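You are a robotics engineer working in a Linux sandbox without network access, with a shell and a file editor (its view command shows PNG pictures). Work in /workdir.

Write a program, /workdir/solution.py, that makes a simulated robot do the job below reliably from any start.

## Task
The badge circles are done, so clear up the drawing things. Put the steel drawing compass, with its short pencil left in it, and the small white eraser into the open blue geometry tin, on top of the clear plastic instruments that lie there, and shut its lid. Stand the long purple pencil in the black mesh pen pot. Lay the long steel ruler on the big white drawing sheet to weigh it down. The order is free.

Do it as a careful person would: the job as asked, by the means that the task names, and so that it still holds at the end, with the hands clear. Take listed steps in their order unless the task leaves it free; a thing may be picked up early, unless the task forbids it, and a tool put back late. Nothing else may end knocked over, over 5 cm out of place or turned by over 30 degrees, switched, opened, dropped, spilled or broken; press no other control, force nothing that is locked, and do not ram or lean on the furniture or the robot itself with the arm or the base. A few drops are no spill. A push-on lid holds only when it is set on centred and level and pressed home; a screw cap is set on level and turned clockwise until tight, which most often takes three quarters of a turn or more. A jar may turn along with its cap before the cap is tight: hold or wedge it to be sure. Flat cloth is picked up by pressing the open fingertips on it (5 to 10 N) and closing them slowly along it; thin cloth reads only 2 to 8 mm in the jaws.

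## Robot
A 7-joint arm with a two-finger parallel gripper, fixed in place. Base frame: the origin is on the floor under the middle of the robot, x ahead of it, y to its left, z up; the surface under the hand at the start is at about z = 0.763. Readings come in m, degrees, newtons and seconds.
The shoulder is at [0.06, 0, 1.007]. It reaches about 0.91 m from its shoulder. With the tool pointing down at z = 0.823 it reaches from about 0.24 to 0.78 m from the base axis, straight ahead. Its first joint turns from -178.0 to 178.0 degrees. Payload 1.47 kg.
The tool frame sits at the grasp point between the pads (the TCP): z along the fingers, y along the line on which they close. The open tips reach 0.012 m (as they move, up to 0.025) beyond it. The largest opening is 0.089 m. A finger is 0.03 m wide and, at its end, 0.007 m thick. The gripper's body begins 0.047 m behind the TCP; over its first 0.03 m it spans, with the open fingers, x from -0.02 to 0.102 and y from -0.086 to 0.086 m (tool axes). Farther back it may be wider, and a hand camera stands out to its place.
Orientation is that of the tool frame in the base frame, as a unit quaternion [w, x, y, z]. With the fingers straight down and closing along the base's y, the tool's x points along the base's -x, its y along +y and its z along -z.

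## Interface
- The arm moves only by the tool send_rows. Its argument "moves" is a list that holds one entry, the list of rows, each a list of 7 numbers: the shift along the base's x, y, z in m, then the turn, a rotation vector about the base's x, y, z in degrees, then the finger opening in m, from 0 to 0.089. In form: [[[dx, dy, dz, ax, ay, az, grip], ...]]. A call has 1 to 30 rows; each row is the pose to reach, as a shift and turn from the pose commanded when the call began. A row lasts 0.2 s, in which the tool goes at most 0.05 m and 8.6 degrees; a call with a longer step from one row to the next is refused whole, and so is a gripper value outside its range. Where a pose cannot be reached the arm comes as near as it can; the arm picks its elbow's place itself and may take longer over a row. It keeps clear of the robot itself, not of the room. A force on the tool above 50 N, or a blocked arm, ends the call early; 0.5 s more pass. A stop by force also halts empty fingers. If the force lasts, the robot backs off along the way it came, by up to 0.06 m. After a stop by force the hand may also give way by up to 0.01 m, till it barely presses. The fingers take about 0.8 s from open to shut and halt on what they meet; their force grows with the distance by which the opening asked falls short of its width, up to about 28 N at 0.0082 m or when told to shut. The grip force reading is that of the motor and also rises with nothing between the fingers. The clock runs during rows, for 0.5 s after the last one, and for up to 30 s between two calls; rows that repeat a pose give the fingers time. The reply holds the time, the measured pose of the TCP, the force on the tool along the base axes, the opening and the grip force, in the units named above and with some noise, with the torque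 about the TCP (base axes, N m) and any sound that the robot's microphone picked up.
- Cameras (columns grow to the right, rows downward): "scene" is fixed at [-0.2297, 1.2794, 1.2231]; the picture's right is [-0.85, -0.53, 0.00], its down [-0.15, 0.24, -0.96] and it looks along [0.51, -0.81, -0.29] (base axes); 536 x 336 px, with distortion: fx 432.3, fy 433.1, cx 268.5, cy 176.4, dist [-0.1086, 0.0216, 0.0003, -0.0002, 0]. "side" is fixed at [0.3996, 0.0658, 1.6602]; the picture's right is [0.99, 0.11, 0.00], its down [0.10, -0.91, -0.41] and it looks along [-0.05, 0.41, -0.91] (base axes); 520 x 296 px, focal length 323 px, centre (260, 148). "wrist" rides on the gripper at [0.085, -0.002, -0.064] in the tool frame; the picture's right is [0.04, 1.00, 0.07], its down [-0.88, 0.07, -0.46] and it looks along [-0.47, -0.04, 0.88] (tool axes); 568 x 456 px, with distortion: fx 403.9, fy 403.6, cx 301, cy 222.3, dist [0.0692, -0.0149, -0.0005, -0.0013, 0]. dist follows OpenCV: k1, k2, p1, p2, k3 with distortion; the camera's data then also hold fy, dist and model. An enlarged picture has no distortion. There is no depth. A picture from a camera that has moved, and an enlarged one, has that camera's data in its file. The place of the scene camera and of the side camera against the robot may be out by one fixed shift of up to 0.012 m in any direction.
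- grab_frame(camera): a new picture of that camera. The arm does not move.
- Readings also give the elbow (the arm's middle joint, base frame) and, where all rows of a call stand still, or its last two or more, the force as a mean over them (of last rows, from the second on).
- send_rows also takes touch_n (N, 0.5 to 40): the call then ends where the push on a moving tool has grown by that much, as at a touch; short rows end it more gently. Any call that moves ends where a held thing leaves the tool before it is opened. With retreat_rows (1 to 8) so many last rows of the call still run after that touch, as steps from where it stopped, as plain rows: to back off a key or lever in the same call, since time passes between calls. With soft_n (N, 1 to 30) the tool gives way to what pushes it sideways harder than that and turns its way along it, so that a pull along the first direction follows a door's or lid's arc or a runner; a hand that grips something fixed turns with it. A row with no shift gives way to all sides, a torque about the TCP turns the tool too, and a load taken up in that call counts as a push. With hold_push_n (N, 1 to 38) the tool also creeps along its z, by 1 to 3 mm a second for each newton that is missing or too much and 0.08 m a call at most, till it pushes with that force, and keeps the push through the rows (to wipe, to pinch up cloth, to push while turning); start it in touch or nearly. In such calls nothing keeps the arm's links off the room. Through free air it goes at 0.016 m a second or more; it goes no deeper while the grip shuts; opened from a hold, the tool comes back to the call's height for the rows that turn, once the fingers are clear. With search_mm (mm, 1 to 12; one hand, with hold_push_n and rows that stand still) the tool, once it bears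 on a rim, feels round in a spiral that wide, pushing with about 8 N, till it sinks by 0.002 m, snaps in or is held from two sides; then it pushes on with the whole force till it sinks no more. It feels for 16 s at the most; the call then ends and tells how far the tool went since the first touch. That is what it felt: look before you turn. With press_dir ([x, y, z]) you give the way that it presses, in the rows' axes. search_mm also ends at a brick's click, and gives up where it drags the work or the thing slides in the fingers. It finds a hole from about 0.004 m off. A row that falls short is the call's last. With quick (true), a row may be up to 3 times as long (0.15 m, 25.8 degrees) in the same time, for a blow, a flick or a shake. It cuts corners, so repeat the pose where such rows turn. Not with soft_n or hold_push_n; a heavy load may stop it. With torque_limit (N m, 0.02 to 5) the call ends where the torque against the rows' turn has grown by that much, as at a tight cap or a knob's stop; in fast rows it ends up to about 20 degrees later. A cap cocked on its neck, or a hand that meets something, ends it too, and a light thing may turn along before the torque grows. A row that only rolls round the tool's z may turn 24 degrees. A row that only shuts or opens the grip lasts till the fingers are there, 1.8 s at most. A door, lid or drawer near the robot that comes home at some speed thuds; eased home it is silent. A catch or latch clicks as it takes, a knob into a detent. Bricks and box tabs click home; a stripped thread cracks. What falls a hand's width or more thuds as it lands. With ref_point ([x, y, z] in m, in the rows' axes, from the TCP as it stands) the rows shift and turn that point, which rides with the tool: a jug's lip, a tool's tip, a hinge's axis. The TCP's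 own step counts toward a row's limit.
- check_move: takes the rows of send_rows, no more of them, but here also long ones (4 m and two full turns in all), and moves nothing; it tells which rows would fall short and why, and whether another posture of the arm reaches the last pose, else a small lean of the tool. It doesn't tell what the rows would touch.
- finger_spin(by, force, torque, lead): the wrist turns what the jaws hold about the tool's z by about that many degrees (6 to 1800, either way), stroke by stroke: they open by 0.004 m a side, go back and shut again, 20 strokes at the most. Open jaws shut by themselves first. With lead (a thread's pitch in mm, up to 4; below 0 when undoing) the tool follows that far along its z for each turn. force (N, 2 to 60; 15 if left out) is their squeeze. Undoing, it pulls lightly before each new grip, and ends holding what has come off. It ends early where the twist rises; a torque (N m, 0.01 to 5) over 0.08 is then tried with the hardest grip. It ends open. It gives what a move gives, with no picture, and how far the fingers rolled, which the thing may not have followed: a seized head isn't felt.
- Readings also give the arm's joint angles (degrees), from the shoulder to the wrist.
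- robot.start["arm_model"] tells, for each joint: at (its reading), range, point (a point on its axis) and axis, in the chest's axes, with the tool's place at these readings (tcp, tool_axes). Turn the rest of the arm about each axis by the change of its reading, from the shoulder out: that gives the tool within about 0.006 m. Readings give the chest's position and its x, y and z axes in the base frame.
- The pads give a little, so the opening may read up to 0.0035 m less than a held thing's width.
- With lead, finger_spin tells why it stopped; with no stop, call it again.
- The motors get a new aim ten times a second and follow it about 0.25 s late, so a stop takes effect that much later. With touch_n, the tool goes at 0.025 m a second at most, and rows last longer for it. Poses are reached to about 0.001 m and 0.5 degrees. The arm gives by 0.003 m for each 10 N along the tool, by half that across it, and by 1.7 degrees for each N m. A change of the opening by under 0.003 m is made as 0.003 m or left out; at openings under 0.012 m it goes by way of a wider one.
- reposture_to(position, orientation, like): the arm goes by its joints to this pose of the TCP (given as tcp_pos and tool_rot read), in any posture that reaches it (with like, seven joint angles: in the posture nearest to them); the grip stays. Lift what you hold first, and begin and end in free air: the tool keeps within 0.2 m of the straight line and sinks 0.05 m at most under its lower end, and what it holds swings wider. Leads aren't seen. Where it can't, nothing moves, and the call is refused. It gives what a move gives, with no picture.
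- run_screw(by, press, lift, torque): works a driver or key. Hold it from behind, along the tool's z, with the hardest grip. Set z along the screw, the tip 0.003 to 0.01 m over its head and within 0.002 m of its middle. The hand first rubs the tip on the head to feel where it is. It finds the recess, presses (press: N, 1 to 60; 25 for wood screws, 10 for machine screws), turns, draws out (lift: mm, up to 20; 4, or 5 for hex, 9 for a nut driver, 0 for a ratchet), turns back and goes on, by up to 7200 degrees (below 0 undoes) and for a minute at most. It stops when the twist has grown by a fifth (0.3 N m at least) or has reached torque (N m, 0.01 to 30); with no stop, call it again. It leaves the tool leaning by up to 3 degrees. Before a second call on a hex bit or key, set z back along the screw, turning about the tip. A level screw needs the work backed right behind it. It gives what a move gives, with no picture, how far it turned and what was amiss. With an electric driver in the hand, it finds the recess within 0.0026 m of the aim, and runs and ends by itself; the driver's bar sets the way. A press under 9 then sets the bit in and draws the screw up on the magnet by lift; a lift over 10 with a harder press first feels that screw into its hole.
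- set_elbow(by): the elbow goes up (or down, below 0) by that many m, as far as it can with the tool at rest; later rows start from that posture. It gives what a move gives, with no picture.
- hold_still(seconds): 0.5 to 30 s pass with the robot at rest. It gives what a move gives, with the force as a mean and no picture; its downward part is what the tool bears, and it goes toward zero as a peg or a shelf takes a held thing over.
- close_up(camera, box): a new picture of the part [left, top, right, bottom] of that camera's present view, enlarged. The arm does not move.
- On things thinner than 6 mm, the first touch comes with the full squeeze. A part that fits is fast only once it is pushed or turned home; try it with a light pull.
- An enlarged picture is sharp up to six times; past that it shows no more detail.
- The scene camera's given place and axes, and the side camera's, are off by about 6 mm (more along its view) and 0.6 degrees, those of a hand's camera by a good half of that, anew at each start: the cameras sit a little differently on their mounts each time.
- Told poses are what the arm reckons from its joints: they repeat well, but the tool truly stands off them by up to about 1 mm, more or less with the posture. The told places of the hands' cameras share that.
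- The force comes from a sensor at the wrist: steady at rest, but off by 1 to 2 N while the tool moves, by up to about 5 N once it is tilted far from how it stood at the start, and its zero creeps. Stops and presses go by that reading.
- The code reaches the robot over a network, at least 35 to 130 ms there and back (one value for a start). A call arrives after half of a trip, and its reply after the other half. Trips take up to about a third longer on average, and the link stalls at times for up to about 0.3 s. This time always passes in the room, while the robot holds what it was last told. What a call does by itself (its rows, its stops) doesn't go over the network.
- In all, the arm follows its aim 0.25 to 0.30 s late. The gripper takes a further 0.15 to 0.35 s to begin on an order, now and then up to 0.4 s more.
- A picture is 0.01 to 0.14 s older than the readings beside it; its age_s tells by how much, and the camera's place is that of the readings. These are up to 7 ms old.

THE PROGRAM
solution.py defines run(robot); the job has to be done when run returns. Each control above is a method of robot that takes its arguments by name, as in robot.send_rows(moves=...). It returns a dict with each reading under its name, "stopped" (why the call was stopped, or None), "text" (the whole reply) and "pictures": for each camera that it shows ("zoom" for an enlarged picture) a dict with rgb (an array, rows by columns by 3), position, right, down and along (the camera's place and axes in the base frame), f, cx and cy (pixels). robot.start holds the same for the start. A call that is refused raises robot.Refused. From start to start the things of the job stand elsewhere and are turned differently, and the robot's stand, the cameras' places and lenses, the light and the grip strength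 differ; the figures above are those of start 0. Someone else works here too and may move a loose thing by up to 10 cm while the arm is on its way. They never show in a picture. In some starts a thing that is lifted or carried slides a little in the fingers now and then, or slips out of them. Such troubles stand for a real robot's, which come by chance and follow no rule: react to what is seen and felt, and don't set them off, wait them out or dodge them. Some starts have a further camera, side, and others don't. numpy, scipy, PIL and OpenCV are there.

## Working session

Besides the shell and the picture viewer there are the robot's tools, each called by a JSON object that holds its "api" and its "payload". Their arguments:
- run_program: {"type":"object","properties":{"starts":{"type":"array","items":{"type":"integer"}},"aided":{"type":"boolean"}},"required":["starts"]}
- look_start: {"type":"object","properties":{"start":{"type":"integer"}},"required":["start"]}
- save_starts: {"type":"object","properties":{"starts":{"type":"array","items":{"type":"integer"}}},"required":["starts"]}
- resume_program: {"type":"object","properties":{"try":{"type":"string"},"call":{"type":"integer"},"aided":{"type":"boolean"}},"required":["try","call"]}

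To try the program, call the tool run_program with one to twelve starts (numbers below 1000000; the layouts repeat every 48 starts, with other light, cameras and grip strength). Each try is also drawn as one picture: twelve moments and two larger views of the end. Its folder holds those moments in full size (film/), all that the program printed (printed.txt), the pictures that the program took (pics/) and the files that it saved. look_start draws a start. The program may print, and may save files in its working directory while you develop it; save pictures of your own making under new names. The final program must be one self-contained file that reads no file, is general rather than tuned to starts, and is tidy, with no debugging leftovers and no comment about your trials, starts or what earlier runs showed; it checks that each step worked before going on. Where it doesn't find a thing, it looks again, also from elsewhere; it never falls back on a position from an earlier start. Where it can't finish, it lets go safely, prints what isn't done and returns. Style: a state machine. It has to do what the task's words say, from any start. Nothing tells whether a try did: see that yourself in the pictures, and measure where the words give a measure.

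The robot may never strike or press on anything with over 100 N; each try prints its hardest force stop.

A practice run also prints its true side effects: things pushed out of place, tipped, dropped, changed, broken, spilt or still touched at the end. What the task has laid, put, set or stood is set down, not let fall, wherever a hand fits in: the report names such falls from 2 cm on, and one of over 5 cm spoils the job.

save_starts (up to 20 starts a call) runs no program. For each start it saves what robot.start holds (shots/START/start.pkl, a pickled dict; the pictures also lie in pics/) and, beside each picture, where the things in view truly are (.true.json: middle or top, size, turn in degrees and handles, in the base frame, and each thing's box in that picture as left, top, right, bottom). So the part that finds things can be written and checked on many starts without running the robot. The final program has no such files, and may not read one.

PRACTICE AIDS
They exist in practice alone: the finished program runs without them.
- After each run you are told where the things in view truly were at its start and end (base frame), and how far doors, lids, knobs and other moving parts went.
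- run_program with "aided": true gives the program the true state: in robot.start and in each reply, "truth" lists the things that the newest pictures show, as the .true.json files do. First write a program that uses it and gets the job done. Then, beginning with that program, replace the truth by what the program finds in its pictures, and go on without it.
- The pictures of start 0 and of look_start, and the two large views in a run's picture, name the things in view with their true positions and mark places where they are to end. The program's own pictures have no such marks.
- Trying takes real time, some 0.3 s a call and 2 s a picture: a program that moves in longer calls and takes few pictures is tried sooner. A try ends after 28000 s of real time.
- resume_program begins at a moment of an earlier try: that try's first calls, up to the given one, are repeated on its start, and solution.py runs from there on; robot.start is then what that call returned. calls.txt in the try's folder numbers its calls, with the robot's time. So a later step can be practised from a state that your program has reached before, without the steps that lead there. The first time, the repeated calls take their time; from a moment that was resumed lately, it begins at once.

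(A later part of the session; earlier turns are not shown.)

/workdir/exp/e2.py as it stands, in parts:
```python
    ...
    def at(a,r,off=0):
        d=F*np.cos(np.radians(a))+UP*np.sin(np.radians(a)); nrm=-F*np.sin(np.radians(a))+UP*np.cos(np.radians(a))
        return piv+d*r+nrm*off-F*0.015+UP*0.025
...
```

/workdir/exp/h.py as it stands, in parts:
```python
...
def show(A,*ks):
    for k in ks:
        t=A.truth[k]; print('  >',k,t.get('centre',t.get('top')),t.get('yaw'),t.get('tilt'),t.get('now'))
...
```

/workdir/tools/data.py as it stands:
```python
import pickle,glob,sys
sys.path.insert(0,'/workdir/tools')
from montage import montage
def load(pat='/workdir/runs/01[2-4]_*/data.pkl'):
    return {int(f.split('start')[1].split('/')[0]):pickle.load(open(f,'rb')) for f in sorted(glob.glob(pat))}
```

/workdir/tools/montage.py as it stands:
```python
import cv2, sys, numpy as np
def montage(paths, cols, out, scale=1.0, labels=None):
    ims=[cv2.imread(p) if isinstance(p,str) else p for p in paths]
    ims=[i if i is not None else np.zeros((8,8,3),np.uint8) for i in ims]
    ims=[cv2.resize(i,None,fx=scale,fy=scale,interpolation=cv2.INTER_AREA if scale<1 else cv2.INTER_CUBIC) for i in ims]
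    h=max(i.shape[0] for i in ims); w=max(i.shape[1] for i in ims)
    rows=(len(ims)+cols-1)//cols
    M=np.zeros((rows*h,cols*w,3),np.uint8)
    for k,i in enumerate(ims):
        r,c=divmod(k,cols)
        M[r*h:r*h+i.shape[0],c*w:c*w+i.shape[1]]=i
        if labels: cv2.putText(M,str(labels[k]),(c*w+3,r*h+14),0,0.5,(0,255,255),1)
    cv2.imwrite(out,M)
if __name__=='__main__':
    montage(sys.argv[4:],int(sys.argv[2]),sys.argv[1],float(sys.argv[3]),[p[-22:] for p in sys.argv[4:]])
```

View /workdir/tmp/m.png

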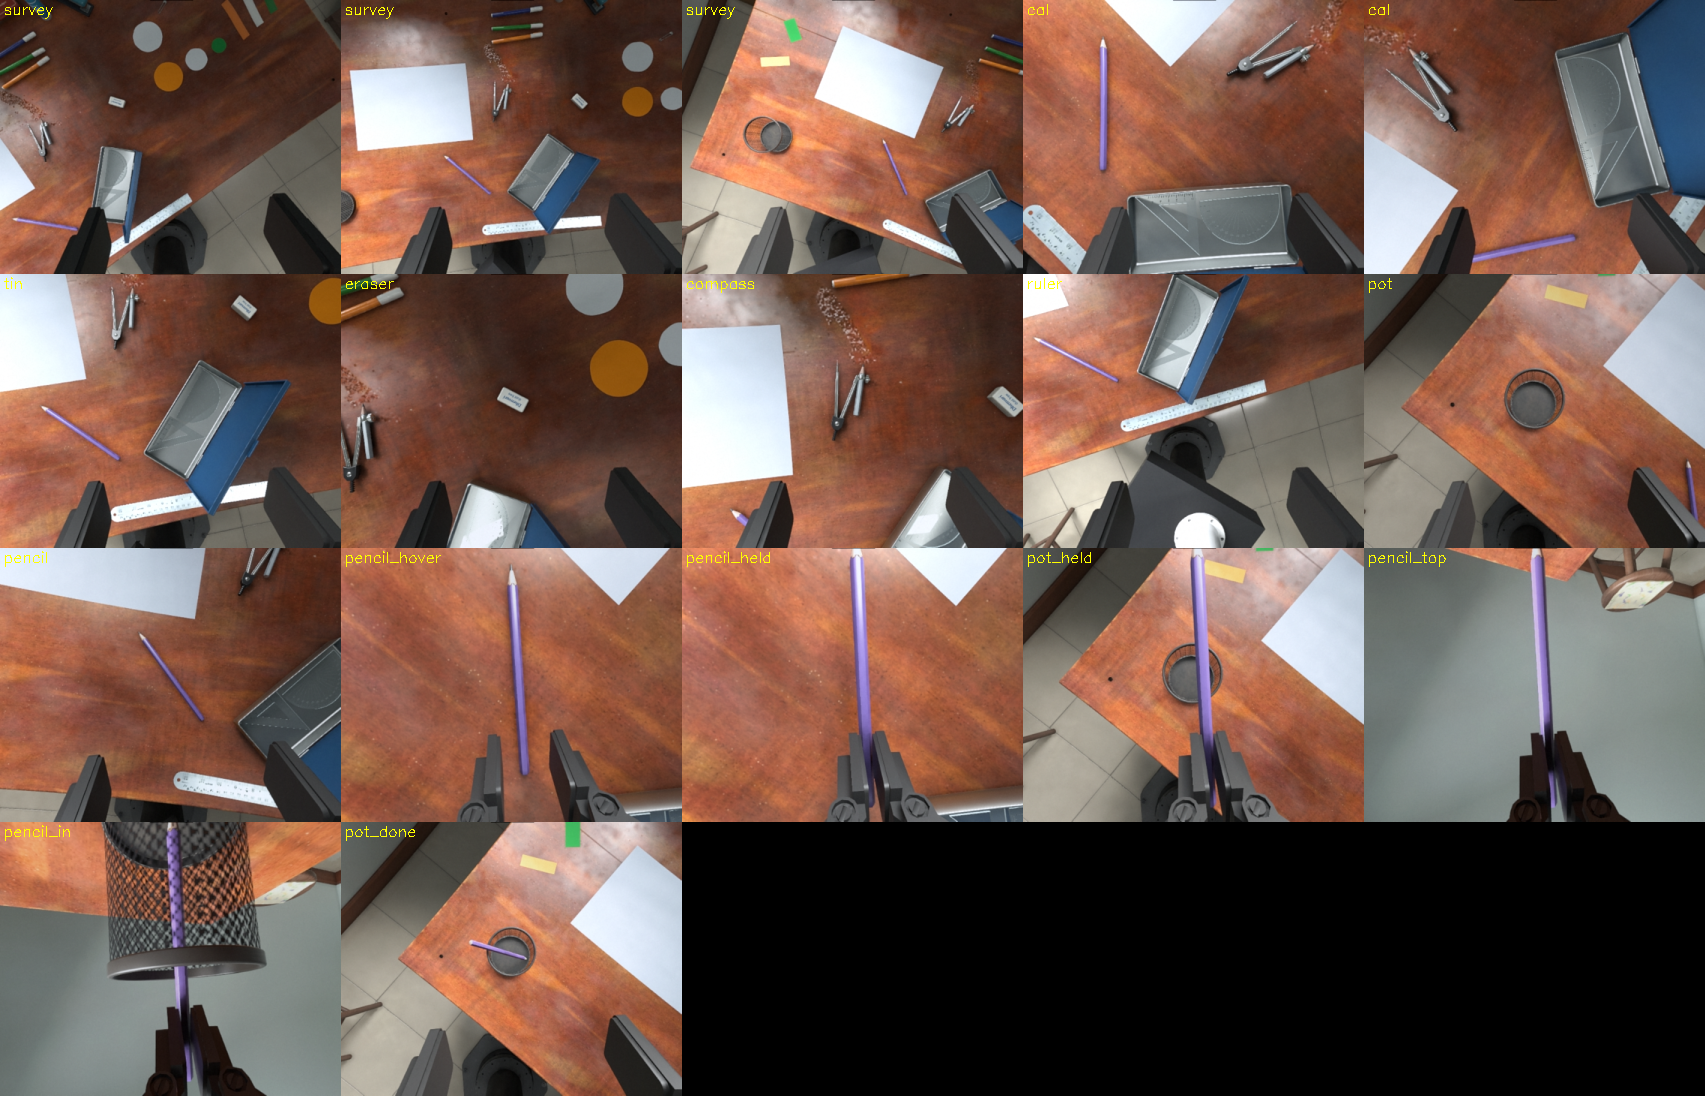

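View /workdir/tmp/m2.png

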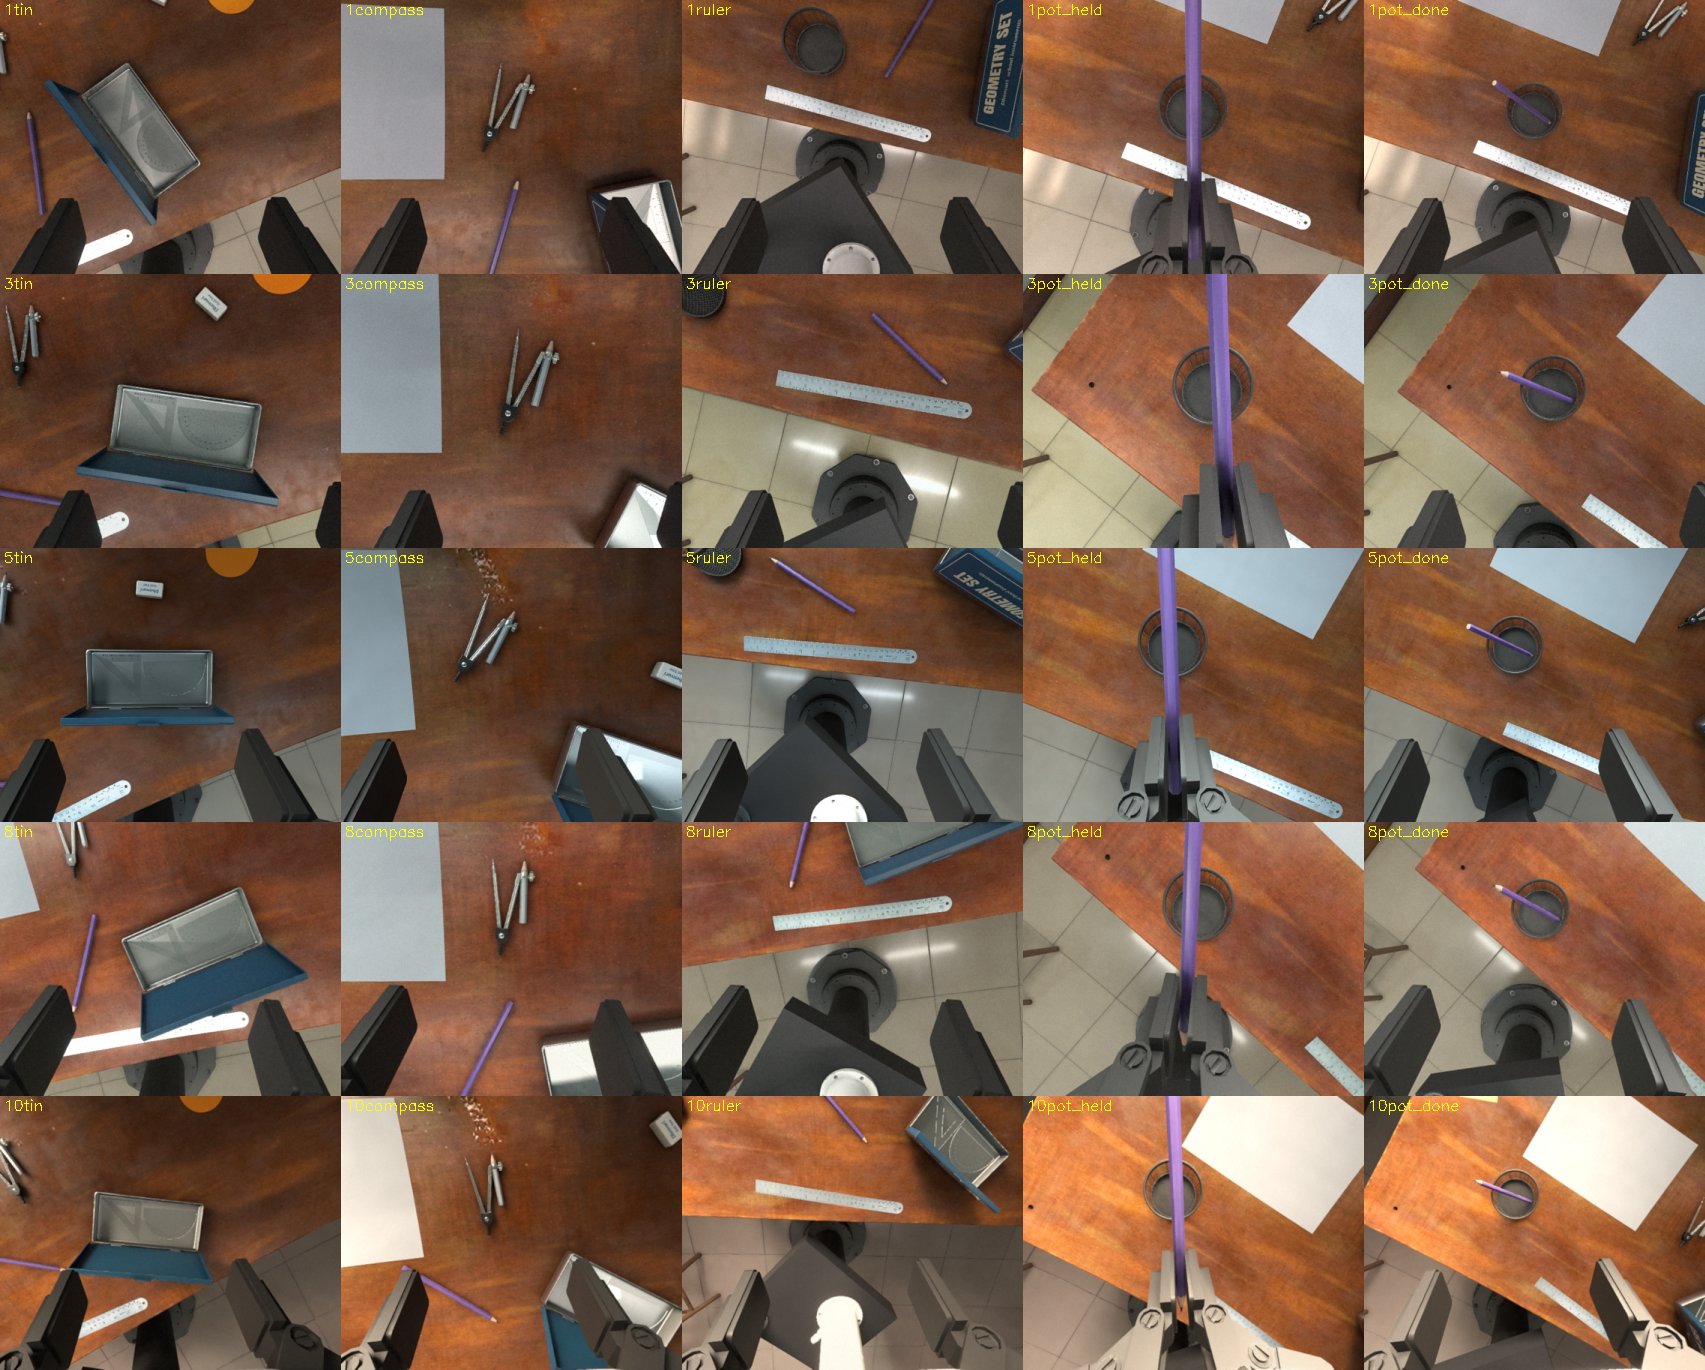

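```bash
cd /workdir && mkdir -p src && cat > src/a_base.py <<'EOF'
"""Clears up the drawing things on the desk.

The compass and the eraser go into the geometry tin and its lid is shut, the
long pencil is stood in the pen pot, and the steel ruler is laid on the sheet.
Things are found with the wrist camera, heights by touch.
Lengths are in metres and angles in degrees, in the base frame.
"""
from collections import Counter, namedtuple

import cv2
import numpy as np
from scipy.ndimage import map_coordinates
from scipy.optimize import least_squares, minimize
from scipy.spatial.transform import Rotation

UP = np.array([0.0, 0.0, 1.0])
SHOULDER = np.array([0.06, 0.0, 0.0])   # foot of the arm's first axis
ROUGH_DESK_Z = 0.763                    # only until the desk has been measured
TIP = 0.025                             # farthest reach of the tips past the TCP
FINGER_HALF_WIDTH = 0.015
WIDE_OPEN = 0.089

TIN_LENGTH, TIN_WIDTH, TIN_HEIGHT = 0.190, 0.088, 0.022
POT_RADIUS, POT_HEIGHT = 0.040, 0.098
RULER_LENGTH, RULER_WIDTH = 0.318, 0.026
SHEET_LENGTH, SHEET_WIDTH = 0.297, 0.210
PENCIL_LENGTH = 0.165


# ------------------------------------------------------------------ geometry

def unit(v):
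    return np.asarray(v, float) / np.linalg.norm(v)


def flat(v):
    return np.array([v[0], v[1], 0.0])


def at_height(p, z):
    return np.array([p[0], p[1], z])


def cos(angle):
    return np.cos(np.radians(angle))


def sin(angle):
    return np.sin(np.radians(angle))


def heading(angle):
    return np.array([cos(angle), sin(angle), 0.0])


def bearing(v):
    return float(np.degrees(np.arctan2(v[1], v[0])))


def azimuth(p):
    return bearing(p - SHOULDER)


def distance(a, b):
    """Distance in the plane of the desk."""
    return float(np.hypot(a[0] - b[0], a[1] - b[1]))


def wrap(angle):
    return (angle + 180.0) % 360.0 - 180.0


def turn(axis, angle):
    return cv2.Rodrigues(unit(axis) * np.radians(angle))[0]


def tool(yaw, pitch=0.0):
    """Fingers down and the camera towards yaw; pitch swings the tips that way."""
    x = heading(yaw)
    return np.column_stack([x, np.cross(x, UP), -UP]) @ turn([0, 1, 0], pitch)


def tip_reach(opening):
    """How far the fingertips reach past the TCP; their links swing on an arc."""
    return np.sqrt(0.055 ** 2 - (opening / 2 - 0.009) ** 2) - 0.030


def box_corners(xs, ys, zs):
    return np.array([[x, y, z] for x in xs for y in ys for z in zs], float)


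class Place:
    """Where a thing stands on the desk, and how well its outline fitted."""

    def __init__(self, at, yaw, score=0.0, seen=1.0):
        self.at, self.yaw, self.score, self.seen = np.asarray(at, float), yaw, score, seen
        self.along, self.across = heading(yaw), heading(yaw + 90)
        self.axes = np.array([self.along, self.across, UP])

    def world(self, points):
        return self.at + np.asarray(points, float) @ self.axes

    def local(self, points):
        return (np.asarray(points, float) - self.at) @ self.axes.T

    def reversed(self):
        return Place(self.at, self.yaw + 180, self.score, self.seen)


EOF
cat > src/b_vision.py <<'EOF'
# -------------------------------------------------------------------- vision

def ramp(value, low, high):
    return np.clip((value - low) / (high - low), 0.0, 1.0).astype(np.float32)


def blur(image, sigma):
    return cv2.GaussianBlur(image, (0, 0), sigma)


def disc(size):
    size = int(size) | 1
    return cv2.getStructuringElement(cv2.MORPH_ELLIPSE, (size, size))


class Optics:
    """What has been measured of the wrist camera and of the desk under it."""

    def __init__(self):
        self.shift = np.zeros(3)    # error of the camera's place, in its own axes
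        self.twist = np.zeros(3)    # error of its axes, as a rotation vector
        self.white = np.ones(3, np.float32)
        self.desk_z = ROUGH_DESK_Z


class View:
    """A picture of the wrist camera, with its geometry and its colour cues."""

    def __init__(self, picture, optics, tcp, axes, opening):
        self.rgb, self.optics = picture["rgb"], optics
        self.tcp, self.tool_axes = tcp, axes
        self.told_place = np.array(picture["position"], float)
        self.told_axes = np.array([picture[k] for k in ("right", "down", "along")], float)
        self.focal = np.array([picture["f"], picture.get("fy", picture["f"])])
        self.centre = np.array([picture["cx"], picture["cy"]])
        self.dist = np.array(picture.get("dist", np.zeros(5)), float)
        self.valid = np.ones(self.rgb.shape[:2], np.float32)
        self.valid[:4] = 0
        self._cues = None
        gap, tip = opening / 2, tip_reach(opening)
        for side in (np.array([1, -1, 1]), np.array([1, 1, 1])):
            self.hide(side * box_corners((-0.018, 0.018), (gap - 0.004, gap + 0.016),
                                         (tip - 0.04, tip + 0.004)))
            self.hide(side * box_corners((-0.02, 0.02), (gap - 0.004, gap + 0.045),
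                                         (tip - 0.06, tip - 0.028)))

    def hide(self, tool_points):
        """Leaves out what lies behind a body that rides with the tool."""
        self.valid[self.silhouette(self.tcp + tool_points @ self.tool_axes.T)] = 0

    def pose(self):
        axes = cv2.Rodrigues(self.optics.twist)[0] @ self.told_axes
        return self.told_place + self.optics.shift @ self.told_axes, axes

    def project(self, points):
        place, axes = self.pose()
        local = (points - place) @ axes.T
        xy = np.clip(local[..., :2] / np.maximum(local[..., 2:], 1e-3), -1.1, 1.1)
        x, y = xy[..., 0], xy[..., 1]
        k1, k2, p1, p2, k3 = self.dist
        r2 = x * x + y * y
        gain = 1 + r2 * (k1 + r2 * (k2 + r2 * k3))
        bent = np.stack([x * gain + 2 * p1 * x * y + p2 * (r2 + 2 * x * x),
                         y * gain + 2 * p2 * x * y + p1 * (r2 + 2 * y * y)], axis=-1)
        return bent * self.focal + self.centre

    def on_desk(self, pixels):
        """The points of the desk's plane that these pixels show."""
        place, axes = self.pose()
        bent = ((pixels - self.centre) / self.focal).reshape(-1, 1, 2)
        xy = cv2.undistortPoints(bent, np.eye(3), self.dist).reshape(-1, 2)
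        rays = np.column_stack([xy, np.ones(len(xy))]) @ axes
        return place + rays * (self.optics.desk_z - place[2]) / rays[:, 2:]

    def silhouette(self, points):
        mask = np.zeros(self.valid.shape, np.uint8)
        hull = cv2.convexHull(np.round(self.project(points) * 8).astype(np.int32))
        return cv2.fillConvexPoly(mask, hull, 1, shift=3) > 0

    def sample(self, image, points):
        return map_coordinates(image, self.project(points).T[::-1], order=1)

    def plan(self, image, grid):
        """The image redrawn on a grid of points."""
        return cv2.remap(image, self.project(grid).astype(np.float32), None, cv2.INTER_LINEAR)

    def cue(self, name):
        """A map that is +1 where the cue holds, -1 where not and 0 where unseen."""
        if self._cues is None:
            self._cues = {key: blur(2 * value - 1, 0.8) * self.valid
                          for key, value in self._colour_cues().items()}
        return self._cues[name]

    def _colour_cues(self):
        pixels_per_m = self.focal[0] / max(self.told_place[2] - self.optics.desk_z, 0.15)
        rgb = blur(self.rgb.astype(np.float32), 0.7)
        burnt = ramp(rgb.min(axis=2, keepdims=True), 225, 250)
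        red, green, blue = np.moveaxis(rgb / (self.optics.white * (1 - burnt) + burnt), 2, 0)
        light = (red + green + blue) / 3 + 6
        redness = (red - (green + blue) / 2) / light

        # Glare pales the wood, so redness counts against that of the wood nearby.
        span = np.ones((int(0.045 * pixels_per_m) | 1,) * 2, np.uint8)
        usual = np.clip(cv2.morphologyEx(blur(redness, 2), cv2.MORPH_CLOSE, span), 0.22, 0.6)
        not_wood = ramp(redness / usual, 0.8, 0.3)
        wood = (1 - not_wood) * self.valid + 1e-4
        wood_red = blur(red * wood, 25) / blur(wood, 25)

        # On broad grey ground, such as paper or tin, a thing shows by its shade.
        broad = cv2.morphologyEx(cv2.medianBlur(not_wood, 5), cv2.MORPH_OPEN, span)
        ground = cv2.medianBlur(np.clip(light, 1, 255).astype(np.uint8),
                                int(0.08 * pixels_per_m) | 1)
        odd = ramp(np.abs(np.log(light / ground)), 0.05, 0.16)
        purple = ramp(np.minimum(blue - green - 0.12 * light, 3 * (red - green)) / light,
                      0.04, 0.2)
        return {"not_wood": not_wood,
                "thing": not_wood * np.maximum.reduce([ramp(broad, 0.7, 0.4), odd, purple]),
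                "red": ramp(redness, 0.1, 0.7),
                "bright": ramp(green / wood_red, 0.6, 0.9),
                "blue": ramp(np.minimum(blue - red, 2.5 * (green - red)) / light, 0.2, 0.45),
                "purple": purple}


def desk_grid(middle, half, step):
    offsets = np.arange(-half, half + step / 2, step)
    x, y = np.meshgrid(offsets, offsets)
    return middle + np.stack([x, y, np.zeros_like(x)], axis=-1)


def match_grain(first, second, slack):
    """Pairs of pixels at which two views show the same spot of the desk."""
    step, half = 0.001, 20
    reach = half + int(slack / step)
    middle = at_height((first.told_place + second.told_place) / 2, first.optics.desk_z)
    grid = desk_grid(middle, 0.32, step)
    plans, usable = [], np.ones(grid.shape[:2], bool)
    for view in (first, second):
        grey = view.plan(np.log(view.rgb.astype(np.float32).mean(axis=2) + 10), grid)
        plans.append(np.clip(blur(grey, 1.2) - blur(grey, 5), -0.08, 0.08))
        usable &= view.plan(view.valid, grid) > 0.99
    usable = cv2.erode(usable.astype(np.uint8), np.ones((2 * reach + 3,) * 2, np.uint8),
                       borderValue=0)
    here, there = [], []
    for row, col in np.argwhere(usable[::half, ::half]) * half:
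        patch = plans[0][row - half:row + half + 1, col - half:col + half + 1]
        window = plans[1][row - reach:row + reach + 1, col - reach:col + reach + 1]
        likeness = cv2.matchTemplate(window, patch, cv2.TM_CCOEFF_NORMED)
        peak = np.maximum(likeness - 0.85 * likeness.max(), 0)
        if likeness.max() > 0.5 and np.count_nonzero(peak) < 20:
            dy, dx = (np.indices(peak.shape) * peak).sum(axis=(1, 2)) / peak.sum() - reach + half
            here.append(grid[row, col])
            there.append(grid[row, col] + [dx * step, dy * step, 0])
    return (first.project(np.reshape(here, (-1, 3))),
            second.project(np.reshape(there, (-1, 3))))


def calibrate(optics, views, height_doubt):
    """Corrects the camera's mount and the desk's height so that the views agree."""
    rough_z = optics.desk_z
    doubt = np.array([0.004] * 3 + [0.007] * 3 + [height_doubt])

    def misfit(x):
        error = x * doubt
        optics.shift, optics.twist, optics.desk_z = error[:3], error[3:6], rough_z + error[6]
        gaps = [(a.on_desk(pa) - b.on_desk(pb))[:, :2].ravel() / 0.0005 for a, b, pa, pb in pairs]
        return np.concatenate(gaps + [x / 3] * 9)

    x = np.concatenate([optics.shift, optics.twist, [0.0]]) / doubt
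    for slack in (0.02, 0.006):
        pairs = [(a, b, *match_grain(a, b, slack))
                 for i, a in enumerate(views) for b in views[i + 1:]]
        pairs = [pair for pair in pairs if len(pair[2])]
        for loss in ("soft_l1", "cauchy"):
            x = least_squares(misfit, x, loss=loss).x
        agreeing = np.count_nonzero(np.abs(misfit(x)[:-63]) < 2) // 2
    return agreeing


Layer = namedtuple("Layer", "cue points weights")
Shape = namedtuple("Shape", "layers period")    # period: the turn after which it looks the same


def slab(length, width):
    """Signed distance from a rectangle."""
    return lambda x, y: np.maximum(np.abs(x) - length / 2, np.abs(y) - width / 2)


def rods(*parts):
    """Signed distance from round-ended rods, each (x0, y0, x1, y1, radius) in mm."""
    def gap(x, y):
        gaps = []
        for x0, y0, x1, y1, radius in np.array(parts) / 1000:
            dx, dy = x1 - x0, y1 - y0
            t = np.clip(((x - x0) * dx + (y - y0) * dy) / (dx * dx + dy * dy + 1e-12), 0, 1)
            gaps.append(np.hypot(x - x0 - t * dx, y - y0 - t * dy) - radius)
        return np.min(gaps, axis=0)
    return gap


def outline(cue, gap, height, band=0.004, inside=1.0, outside=-1.0, where=None):
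    """Points on both sides of an outline, weighted by what the cue should be there."""
    grid = desk_grid(UP * height, 0.18, 0.0007).reshape(-1, 3)
    if where:
        grid = grid[where(grid[:, 0], grid[:, 1])]
    gaps = gap(grid[:, 0], grid[:, 1])
    points, weights = [], []
    for weight, chosen in ((inside, (gaps < 0) & (gaps > -band)),
                           (outside, (gaps > 0.0007) & (gaps < band + 0.0007))):
        if weight:
            some = np.random.default_rng(0).permutation(grid[chosen])[:900]
            points.append(some)
            weights.append(np.full(len(some), weight / len(some)))
    return Layer(cue, np.concatenate(points), np.concatenate(weights))


def compass_shape(side):
    """The compass from its pivot, points towards +x and its short pencil on that side of y."""
    gap = rods((-21, 0, -8, 0, 2.5), (-1, 0, 1, 0, 8), (0, 0, 80, -16.5, 1.9),
               (0, 0, 70, 14.3, 2.1), (22, 24.3, 76, 20.4, 3.8), (69, 29, 75, 29, 3))
    return Shape([outline("thing", lambda x, y: gap(x, side * y), 0.006)], 360)


def pot_rim(x, y):
    return np.abs(np.hypot(x, y) - POT_RADIUS + 0.0015) - 0.0018


def pot_floor(x, y):
    return np.hypot(x, y) - POT_RADIUS + 0.001


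COMPASS = {side: compass_shape(side) for side in (-1, 1)}
ERASER = Shape([outline("thing", slab(0.040, 0.020), 0.009, band=0.006),
                outline("bright", slab(0.040, 0.020), 0.009, 0.006, 0.5, -0.5)], 180)
PENCIL = Shape([outline("purple", slab(PENCIL_LENGTH - 0.016, 0.0075), 0.004)], 180)
RULER = Shape([outline("thing", slab(RULER_LENGTH, RULER_WIDTH), 0.001),
               outline("thing", slab(RULER_LENGTH, RULER_WIDTH), 0.001, 0.006, 0.15, -0.15,
                       lambda x, y: np.abs(y) < 0.006)], 180)
SHEET = Shape([outline("not_wood", slab(SHEET_LENGTH, SHEET_WIDTH), 0.0, 0.008),
               outline("bright", slab(SHEET_LENGTH, SHEET_WIDTH), 0.0, 0.1, 0.5, 0)], 180)
POT = Shape([outline("not_wood", pot_rim, POT_HEIGHT, 0.003,
                     where=lambda x, y: np.hypot(x, y) > POT_RADIUS - 0.003),
             outline("not_wood", pot_floor, 0.006, 0.006, 0.7, -0.7),
             outline("not_wood", pot_floor, 0.006, 0.04, 0.4, 0),
             outline("bright", pot_floor, 0.006, 0.04, -0.4, 0)], 0)
# The tin's hinge runs along its +y side.
TIN = Shape([outline("not_wood", slab(TIN_LENGTH, TIN_WIDTH), TIN_HEIGHT,
                     where=lambda x, y: y < 0.03),
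             outline("blue", slab(TIN_LENGTH, TIN_WIDTH), TIN_HEIGHT, 0.03, -0.3, 0,
                     lambda x, y: y < 0.02),
             outline("blue", lambda x, y: slab(TIN_LENGTH, 0.006)(x, y - 0.049), 0.05,
                     inside=0.3, outside=0)], 360)
SHUT_TIN = Shape([outline("blue", slab(TIN_LENGTH + 0.003, TIN_WIDTH + 0.003),
                          TIN_HEIGHT + 0.002)], 180)


def total_weight(shape):
    return sum(np.abs(layer.weights).sum() for layer in shape.layers)


def fit(view, shape, guess):
    """The best place for the shape close to a guess."""
    def moved(x):
        return Place(guess.at + flat(x) * 0.003, guess.yaw + 2 * x[2])

    def misfit(x):
        place = moved(x)
        return -sum(view.sample(view.cue(layer.cue), place.world(layer.points)) @ layer.weights
                    for layer in shape.layers)

    best = minimize(misfit, np.zeros(3), method="Nelder-Mead",
                    options={"initial_simplex": np.vstack([np.zeros(3), np.eye(3)]),
                             "xatol": 0.03, "fatol": 1e-3})
    place = moved(best.x)
    place.score = -best.fun / total_weight(shape)
    place.seen = sum(view.sample(view.valid, place.world(layer.points)) @ np.abs(layer.weights)
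                     for layer in shape.layers) / total_weight(shape)
    return place


def search(view, shape, middle, radius):
    """The best place for the shape within a radius of a point, at any turn."""
    size = max(np.hypot(*layer.points[:, :2].T).max() for layer in shape.layers)
    step = 0.002 if size < 0.1 else 0.003
    half = int(size / step) + 2
    grid = desk_grid(at_height(middle, view.optics.desk_z), radius + size, step)
    plans = [view.plan(view.cue(layer.cue), grid + UP * layer.points[0, 2])
             for layer in shape.layers]
    allowed = np.linalg.norm(grid[..., :2] - middle[:2], axis=-1) <= radius
    guesses = []
    for yaw in np.arange(0, max(shape.period, 1), min(10, np.degrees(2.2 * step / size))):
        score = np.zeros(allowed.shape, np.float32)
        for layer, plan in zip(shape.layers, plans):
            cells = np.round(Place(np.zeros(3), yaw).world(layer.points) / step).astype(int) + half
            kernel = np.zeros((2 * half + 1,) * 2, np.float32)
            np.add.at(kernel, (cells[:, 1], cells[:, 0]), layer.weights)
            score += cv2.filter2D(plan, -1, kernel, borderType=cv2.BORDER_CONSTANT)
        _, top, _, (col, row) = cv2.minMaxLoc(score, allowed.astype(np.uint8))
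        guesses.append(Place(grid[row, col], yaw, top))
    guesses.sort(key=lambda place: -place.score)
    return max((fit(view, shape, guess) for guess in guesses[:3]), key=lambda place: place.score)


def lid_point(tin, angle, out, proud=0.0, along=0.0):
    """A point of the lid at an opening angle: out from the hinge and proud of its outside."""
    return tin.world([along, TIN_WIDTH / 2 + 0.001 - out * cos(angle) + proud * sin(angle),
                      TIN_HEIGHT + out * sin(angle) + proud * cos(angle)])


def lid_angle(view, tin):
    """The opening angle at which the lid best covers what is blue."""
    def cover(angle):
        corners = box_corners((0, TIN_WIDTH + 0.003), (-0.007, 0.002),
                              (-TIN_LENGTH / 2, TIN_LENGTH / 2))
        return blue[view.silhouette(np.array([lid_point(tin, angle, *c) for c in corners]))].sum()

    blue = cv2.morphologyEx(view.cue("blue"), cv2.MORPH_CLOSE, disc(9))
    return max(range(0, 121), key=cover)


def paper_colour(view, sheet):
    """The colour cast of the camera, as the white sheet shows it."""
    points = sheet.world(desk_grid(np.zeros(3), 0.09, 0.01).reshape(-1, 3))
    points = points[view.sample(view.valid, points) > 0.99]
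    colour = np.median([view.sample(view.rgb[..., k], points) for k in range(3)], axis=1)
    return (colour / colour.mean()).astype(np.float32)


EOF
cat > tools/vt.py <<'EOF'
import sys,time; sys.path.insert(0,'/workdir/tools')
from data import *
exec(open('/workdir/src/a_base.py').read()); exec(open('/workdir/src/b_vision.py').read())
np.set_printoptions(precision=2,suppress=True,linewidth=170)
def mk(d,O): return View(d['P'],O,d['p'],d['R'],d['w'])
def tr(d,k):
    T=d['truth']
    if k=='compass':
        t=T['drawing compass']; y=t['yaw']+74; c=np.array(T['compass head']['centre']) if 'compass head' in T else np.array(t['centre'])-0.04*heading(t['yaw']+53.5); return c,y
    if k=='sheet':
        c=np.array(T['drawing sheet']['own_corners']); return c.mean(0),bearing(c[1]-c[0])
    t=T[{'tin':'geometry tin inside_top','eraser':'eraser','pencil':'long pencil','ruler':'steel ruler','pot':'pen pot_top'}[k]]
    return np.array(t.get('centre',t.get('top'))),t['yaw']
SH=dict(compass=COMPASS[-1],sheet=SHEET,tin=TIN,eraser=ERASER,pencil=PENCIL,ruler=RULER,pot=POT)
def err(p,d,k):
    c,y=tr(d,k); per=SH[k].period or 1e-9
    return f"{k[:4]} {distance(p.at,c)*1000:.1f}mm {(p.yaw-y+per/2)%per-per/2:.0f}d s{p.score:.2f}/{p.seen:.2f}"
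if __name__=='__main__':
  for s,D in load().items():
    if len(sys.argv)>1 and str(s) not in sys.argv[1:]: continue
    t0=time.time(); O=Optics(); V=[mk(d,O) for d in D[:5]]
    n=calibrate(O,V[:3],0.01); a=(n,round((O.desk_z-D[0]['zt'])*1000,1)); O.desk_z=ROUGH_DESK_Z
    n=calibrate(O,V,0.01); b=(n,round((O.desk_z-D[0]['zt'])*1000,1))
    O.desk_z=D[0]['zt']; n=calibrate(O,V,0.0001); print(s,a,b,n,O.shift*1000,np.degrees(O.twist),round(time.time()-t0,1))
    p,v=max(((search(v,SHEET,v.told_place,0.4),v) for v in V[:3]),key=lambda a:a[0].score); O.white=paper_colour(v,p)
    V=[mk(d,O) for d in D]; out=[]
    for k,sh in SH.items():
        ps=[search(v,sh,v.told_place,0.45) for v in V[:3]]; p=max(ps,key=lambda p:p.score); c,_=tr(D[10],k)
        out.append(err(p,D[10],k)+' f%.2f'%max([q.score for q in ps if distance(q.at,c)>0.03]+[0]))
    print('   survey',' | '.join(out),round(time.time()-t0,1)); out=[]
    for d,v in zip(D,V):
        k=d['tag'].split('_')[0]
        if k in SH and d['tag'] not in('pencil_held','pencil_top','pencil_in'):
            p=search(v,SH[k],tr(d,k)[0],0.13); out.append(err(p,d,k))
            if k=='tin': out.append(f"lid {lid_angle(v,p)}/{d['truth']['geometry tin lid']['now']}")
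    print('   close ',' | '.join(out),round(time.time()-t0,1))
EOF
python3 tools/vt.py
```

```text
1 (np.int64(3), np.float64(4.7)) (np.int64(837), np.float64(56.3)) 819 [ 0.39 -2.22 -0.07] [ 0.27 -0.27  0.33] 9.4
   survey comp 1.4mm -2d s0.63/1.00 f0.00 | shee 0.8mm 0d s0.90/1.00 f0.23 | tin 1.2mm 1d s0.62/1.00 f0.50 | eras 0.6mm -1d s0.81/1.00 f0.61 | penc 5.1mm -0d s0.68/0.99 f0.00 | rule 0.8mm -0d s0.59/0.81 f0.38 | pot 1.1mm -0d s0.56/1.00 f0.28 39.1
   close  tin 1.4mm 0d s0.69/1.00 | lid 88/88.8 | eras 0.8mm -0d s0.95/1.00 | comp 2.0mm -3d s0.76/1.00 | rule 0.7mm -0d s0.84/1.00 | pot 1.5mm -0d s0.67/1.00 | penc 5.8mm -0d s0.84/1.00 | penc 7.4mm -0d s0.88/0.99 | pot 1.4mm 0d s0.57/1.00 | pot 1.4mm -0d s0.63/1.00 41.6
10 (np.int64(504), np.float64(21.8)) (np.int64(1053), np.float64(2.6)) 1055 [-0.03  0.75 -2.28] [0.17 0.05 0.03] 8.5
   survey comp 0.4mm -3d s0.57/1.00 f0.00 | shee 0.7mm 0d s0.90/1.00 f0.00 | tin 0.9mm -0d s0.78/1.00 f0.47 | eras 0.8mm 0d s0.71/1.00 f0.62 | penc 8.7mm 0d s0.69/1.00 f0.00 | rule 1.3mm -0d s0.70/1.00 f0.41 | pot 1.1mm 0d s0.44/1.00 f0.28 37.8
   close  tin 0.6mm -0d s0.89/1.00 | lid 104/105.3 | eras 0.1mm 0d s0.92/1.00 | comp 1.6mm -3d s0.71/1.00 | rule 1.2mm -0d s0.83/1.00 | pot 1.1mm -0d s0.49/1.00 | penc 6.8mm 0d s0.84/1.00 | penc 3.8mm 0d s0.81/0.94 | pot 1.0mm 0d s0.44/1.00 | pot 1.2mm -0d s0.46/1.00 40.2
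3 (np.int64(0), np.float64(0.0)) (np.int64(98), np.float64(0.0)) 98 [ 0. -0.  0.] [-0. -0. -0.] 6.5
   survey comp 4.3mm -2d s0.66/1.00 f0.00 | shee 5.6mm 0d s0.64/0.69 f0.25 | tin 4.1mm 1d s0.67/1.00 f0.54 | eras 5.2mm -0d s0.84/1.00 f0.53 | penc 3.8mm 1d s0.81/1.00 f0.28 | rule 4.0mm 1d s0.76/0.95 f0.46 | pot 4.6mm 0d s0.56/1.00 f0.29 36.0
   close  tin 4.7mm 1d s0.80/1.00 | lid 91/95.0 | eras 3.8mm 0d s0.95/1.00 | comp 4.5mm -2d s0.79/1.00 | rule 3.7mm 1d s0.87/1.00 | pot 3.8mm 0d s0.56/1.00 | penc 3.4mm 1d s0.92/1.00 | penc 4.6mm 1d s0.81/0.88 | pot 3.6mm 0d s0.48/1.00 | pot 4.0mm 0d s0.56/1.00 38.4
5 (np.int64(391), np.float64(6.6)) (np.int64(899), np.float64(-1.3)) 891 [-1.04 -2.68 -0.13] [ 0.06 -0.2  -0.06] 7.6
   survey comp 1.3mm -3d s0.61/1.00 f0.00 | shee 0.3mm -0d s0.69/0.76 f0.21 | tin 0.6mm -0d s0.61/1.00 f0.48 | eras 0.2mm 0d s0.84/1.00 f0.51 | penc 7.2mm -0d s0.78/1.00 f0.00 | rule 0.8mm 0d s0.78/1.00 f0.00 | pot 0.3mm -0d s0.53/1.00 f0.35 37.2
   close  tin 1.2mm -0d s0.86/1.00 | lid 87/88.1 | eras 0.3mm 0d s0.95/1.00 | comp 1.6mm -3d s0.72/1.00 | rule 0.6mm 0d s0.87/1.00 | pot 0.2mm -0d s0.56/1.00 | penc 8.2mm -0d s0.90/1.00 | penc 15.2mm -0d s0.89/0.96 | pot 0.3mm 0d s0.49/1.00 | pot 0.3mm -0d s0.53/1.00 39.6
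7 (np.int64(520), np.float64(-1.1)) (np.int64(511), np.float64(-5.4)) 549 [13.5  41.01 36.28] [ 0.18  0.04 -1.54] 7.7
   survey comp 52.0mm -4d s0.50/1.00 f0.50 | shee 43.3mm -2d s0.50/1.00 f0.50 | tin 46.6mm -1d s0.65/1.00 f0.65 | eras 55.4mm -2d s0.87/1.00 f0.87 | penc 45.3mm -1d s0.63/1.00 f0.63 | rule 27.8mm -2d s0.60/1.00 f0.46 | pot 47.3mm -0d s0.34/1.00 f0.34 37.5
   close  tin 55.5mm -1d s0.68/0.99 | lid 91/105.6 | eras 48.3mm -2d s0.76/1.00 | comp 46.2mm -5d s0.47/1.00 | rule 46.5mm -2d s0.69/1.00 | pot 46.0mm 0d s0.34/1.00 | penc 49.7mm -1d s0.65/1.00 | penc 57.9mm -1d s0.38/0.69 | pot 65.7mm -0d s0.07/0.77 | pot 47.2mm 0d s0.37/1.00 39.9
8 (np.int64(0), np.float64(6.0)) (np.int64(323), np.float64(6.0)) 260 [ 0. -0.  0.] [-0. -0.  0.] 6.6
   survey comp 2.0mm -2d s0.62/1.00 f0.26 | shee 2.2mm -0d s0.51/0.55 f0.00 | tin 1.3mm -0d s0.79/1.00 f0.50 | eras 2.2mm -1d s0.81/1.00 f0.60 | penc 8.8mm -0d s0.78/1.00 f0.39 | rule 0.1mm 0d s0.71/0.99 f0.20 | pot 0.6mm 0d s0.52/0.93 f0.28 36.7
   close  tin 0.9mm -0d s0.90/1.00 | lid 111/111.1 | eras 0.6mm -1d s0.94/1.00 | comp 1.2mm -2d s0.76/1.00 | rule 1.0mm 0d s0.85/1.00 | pot 0.7mm 0d s0.57/1.00 | penc 8.2mm -0d s0.92/1.00 | penc 4.6mm -0d s0.76/0.79 | pot 0.9mm 0d s0.49/1.00 | pot 0.4mm -0d s0.56/1.00 39.1
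```

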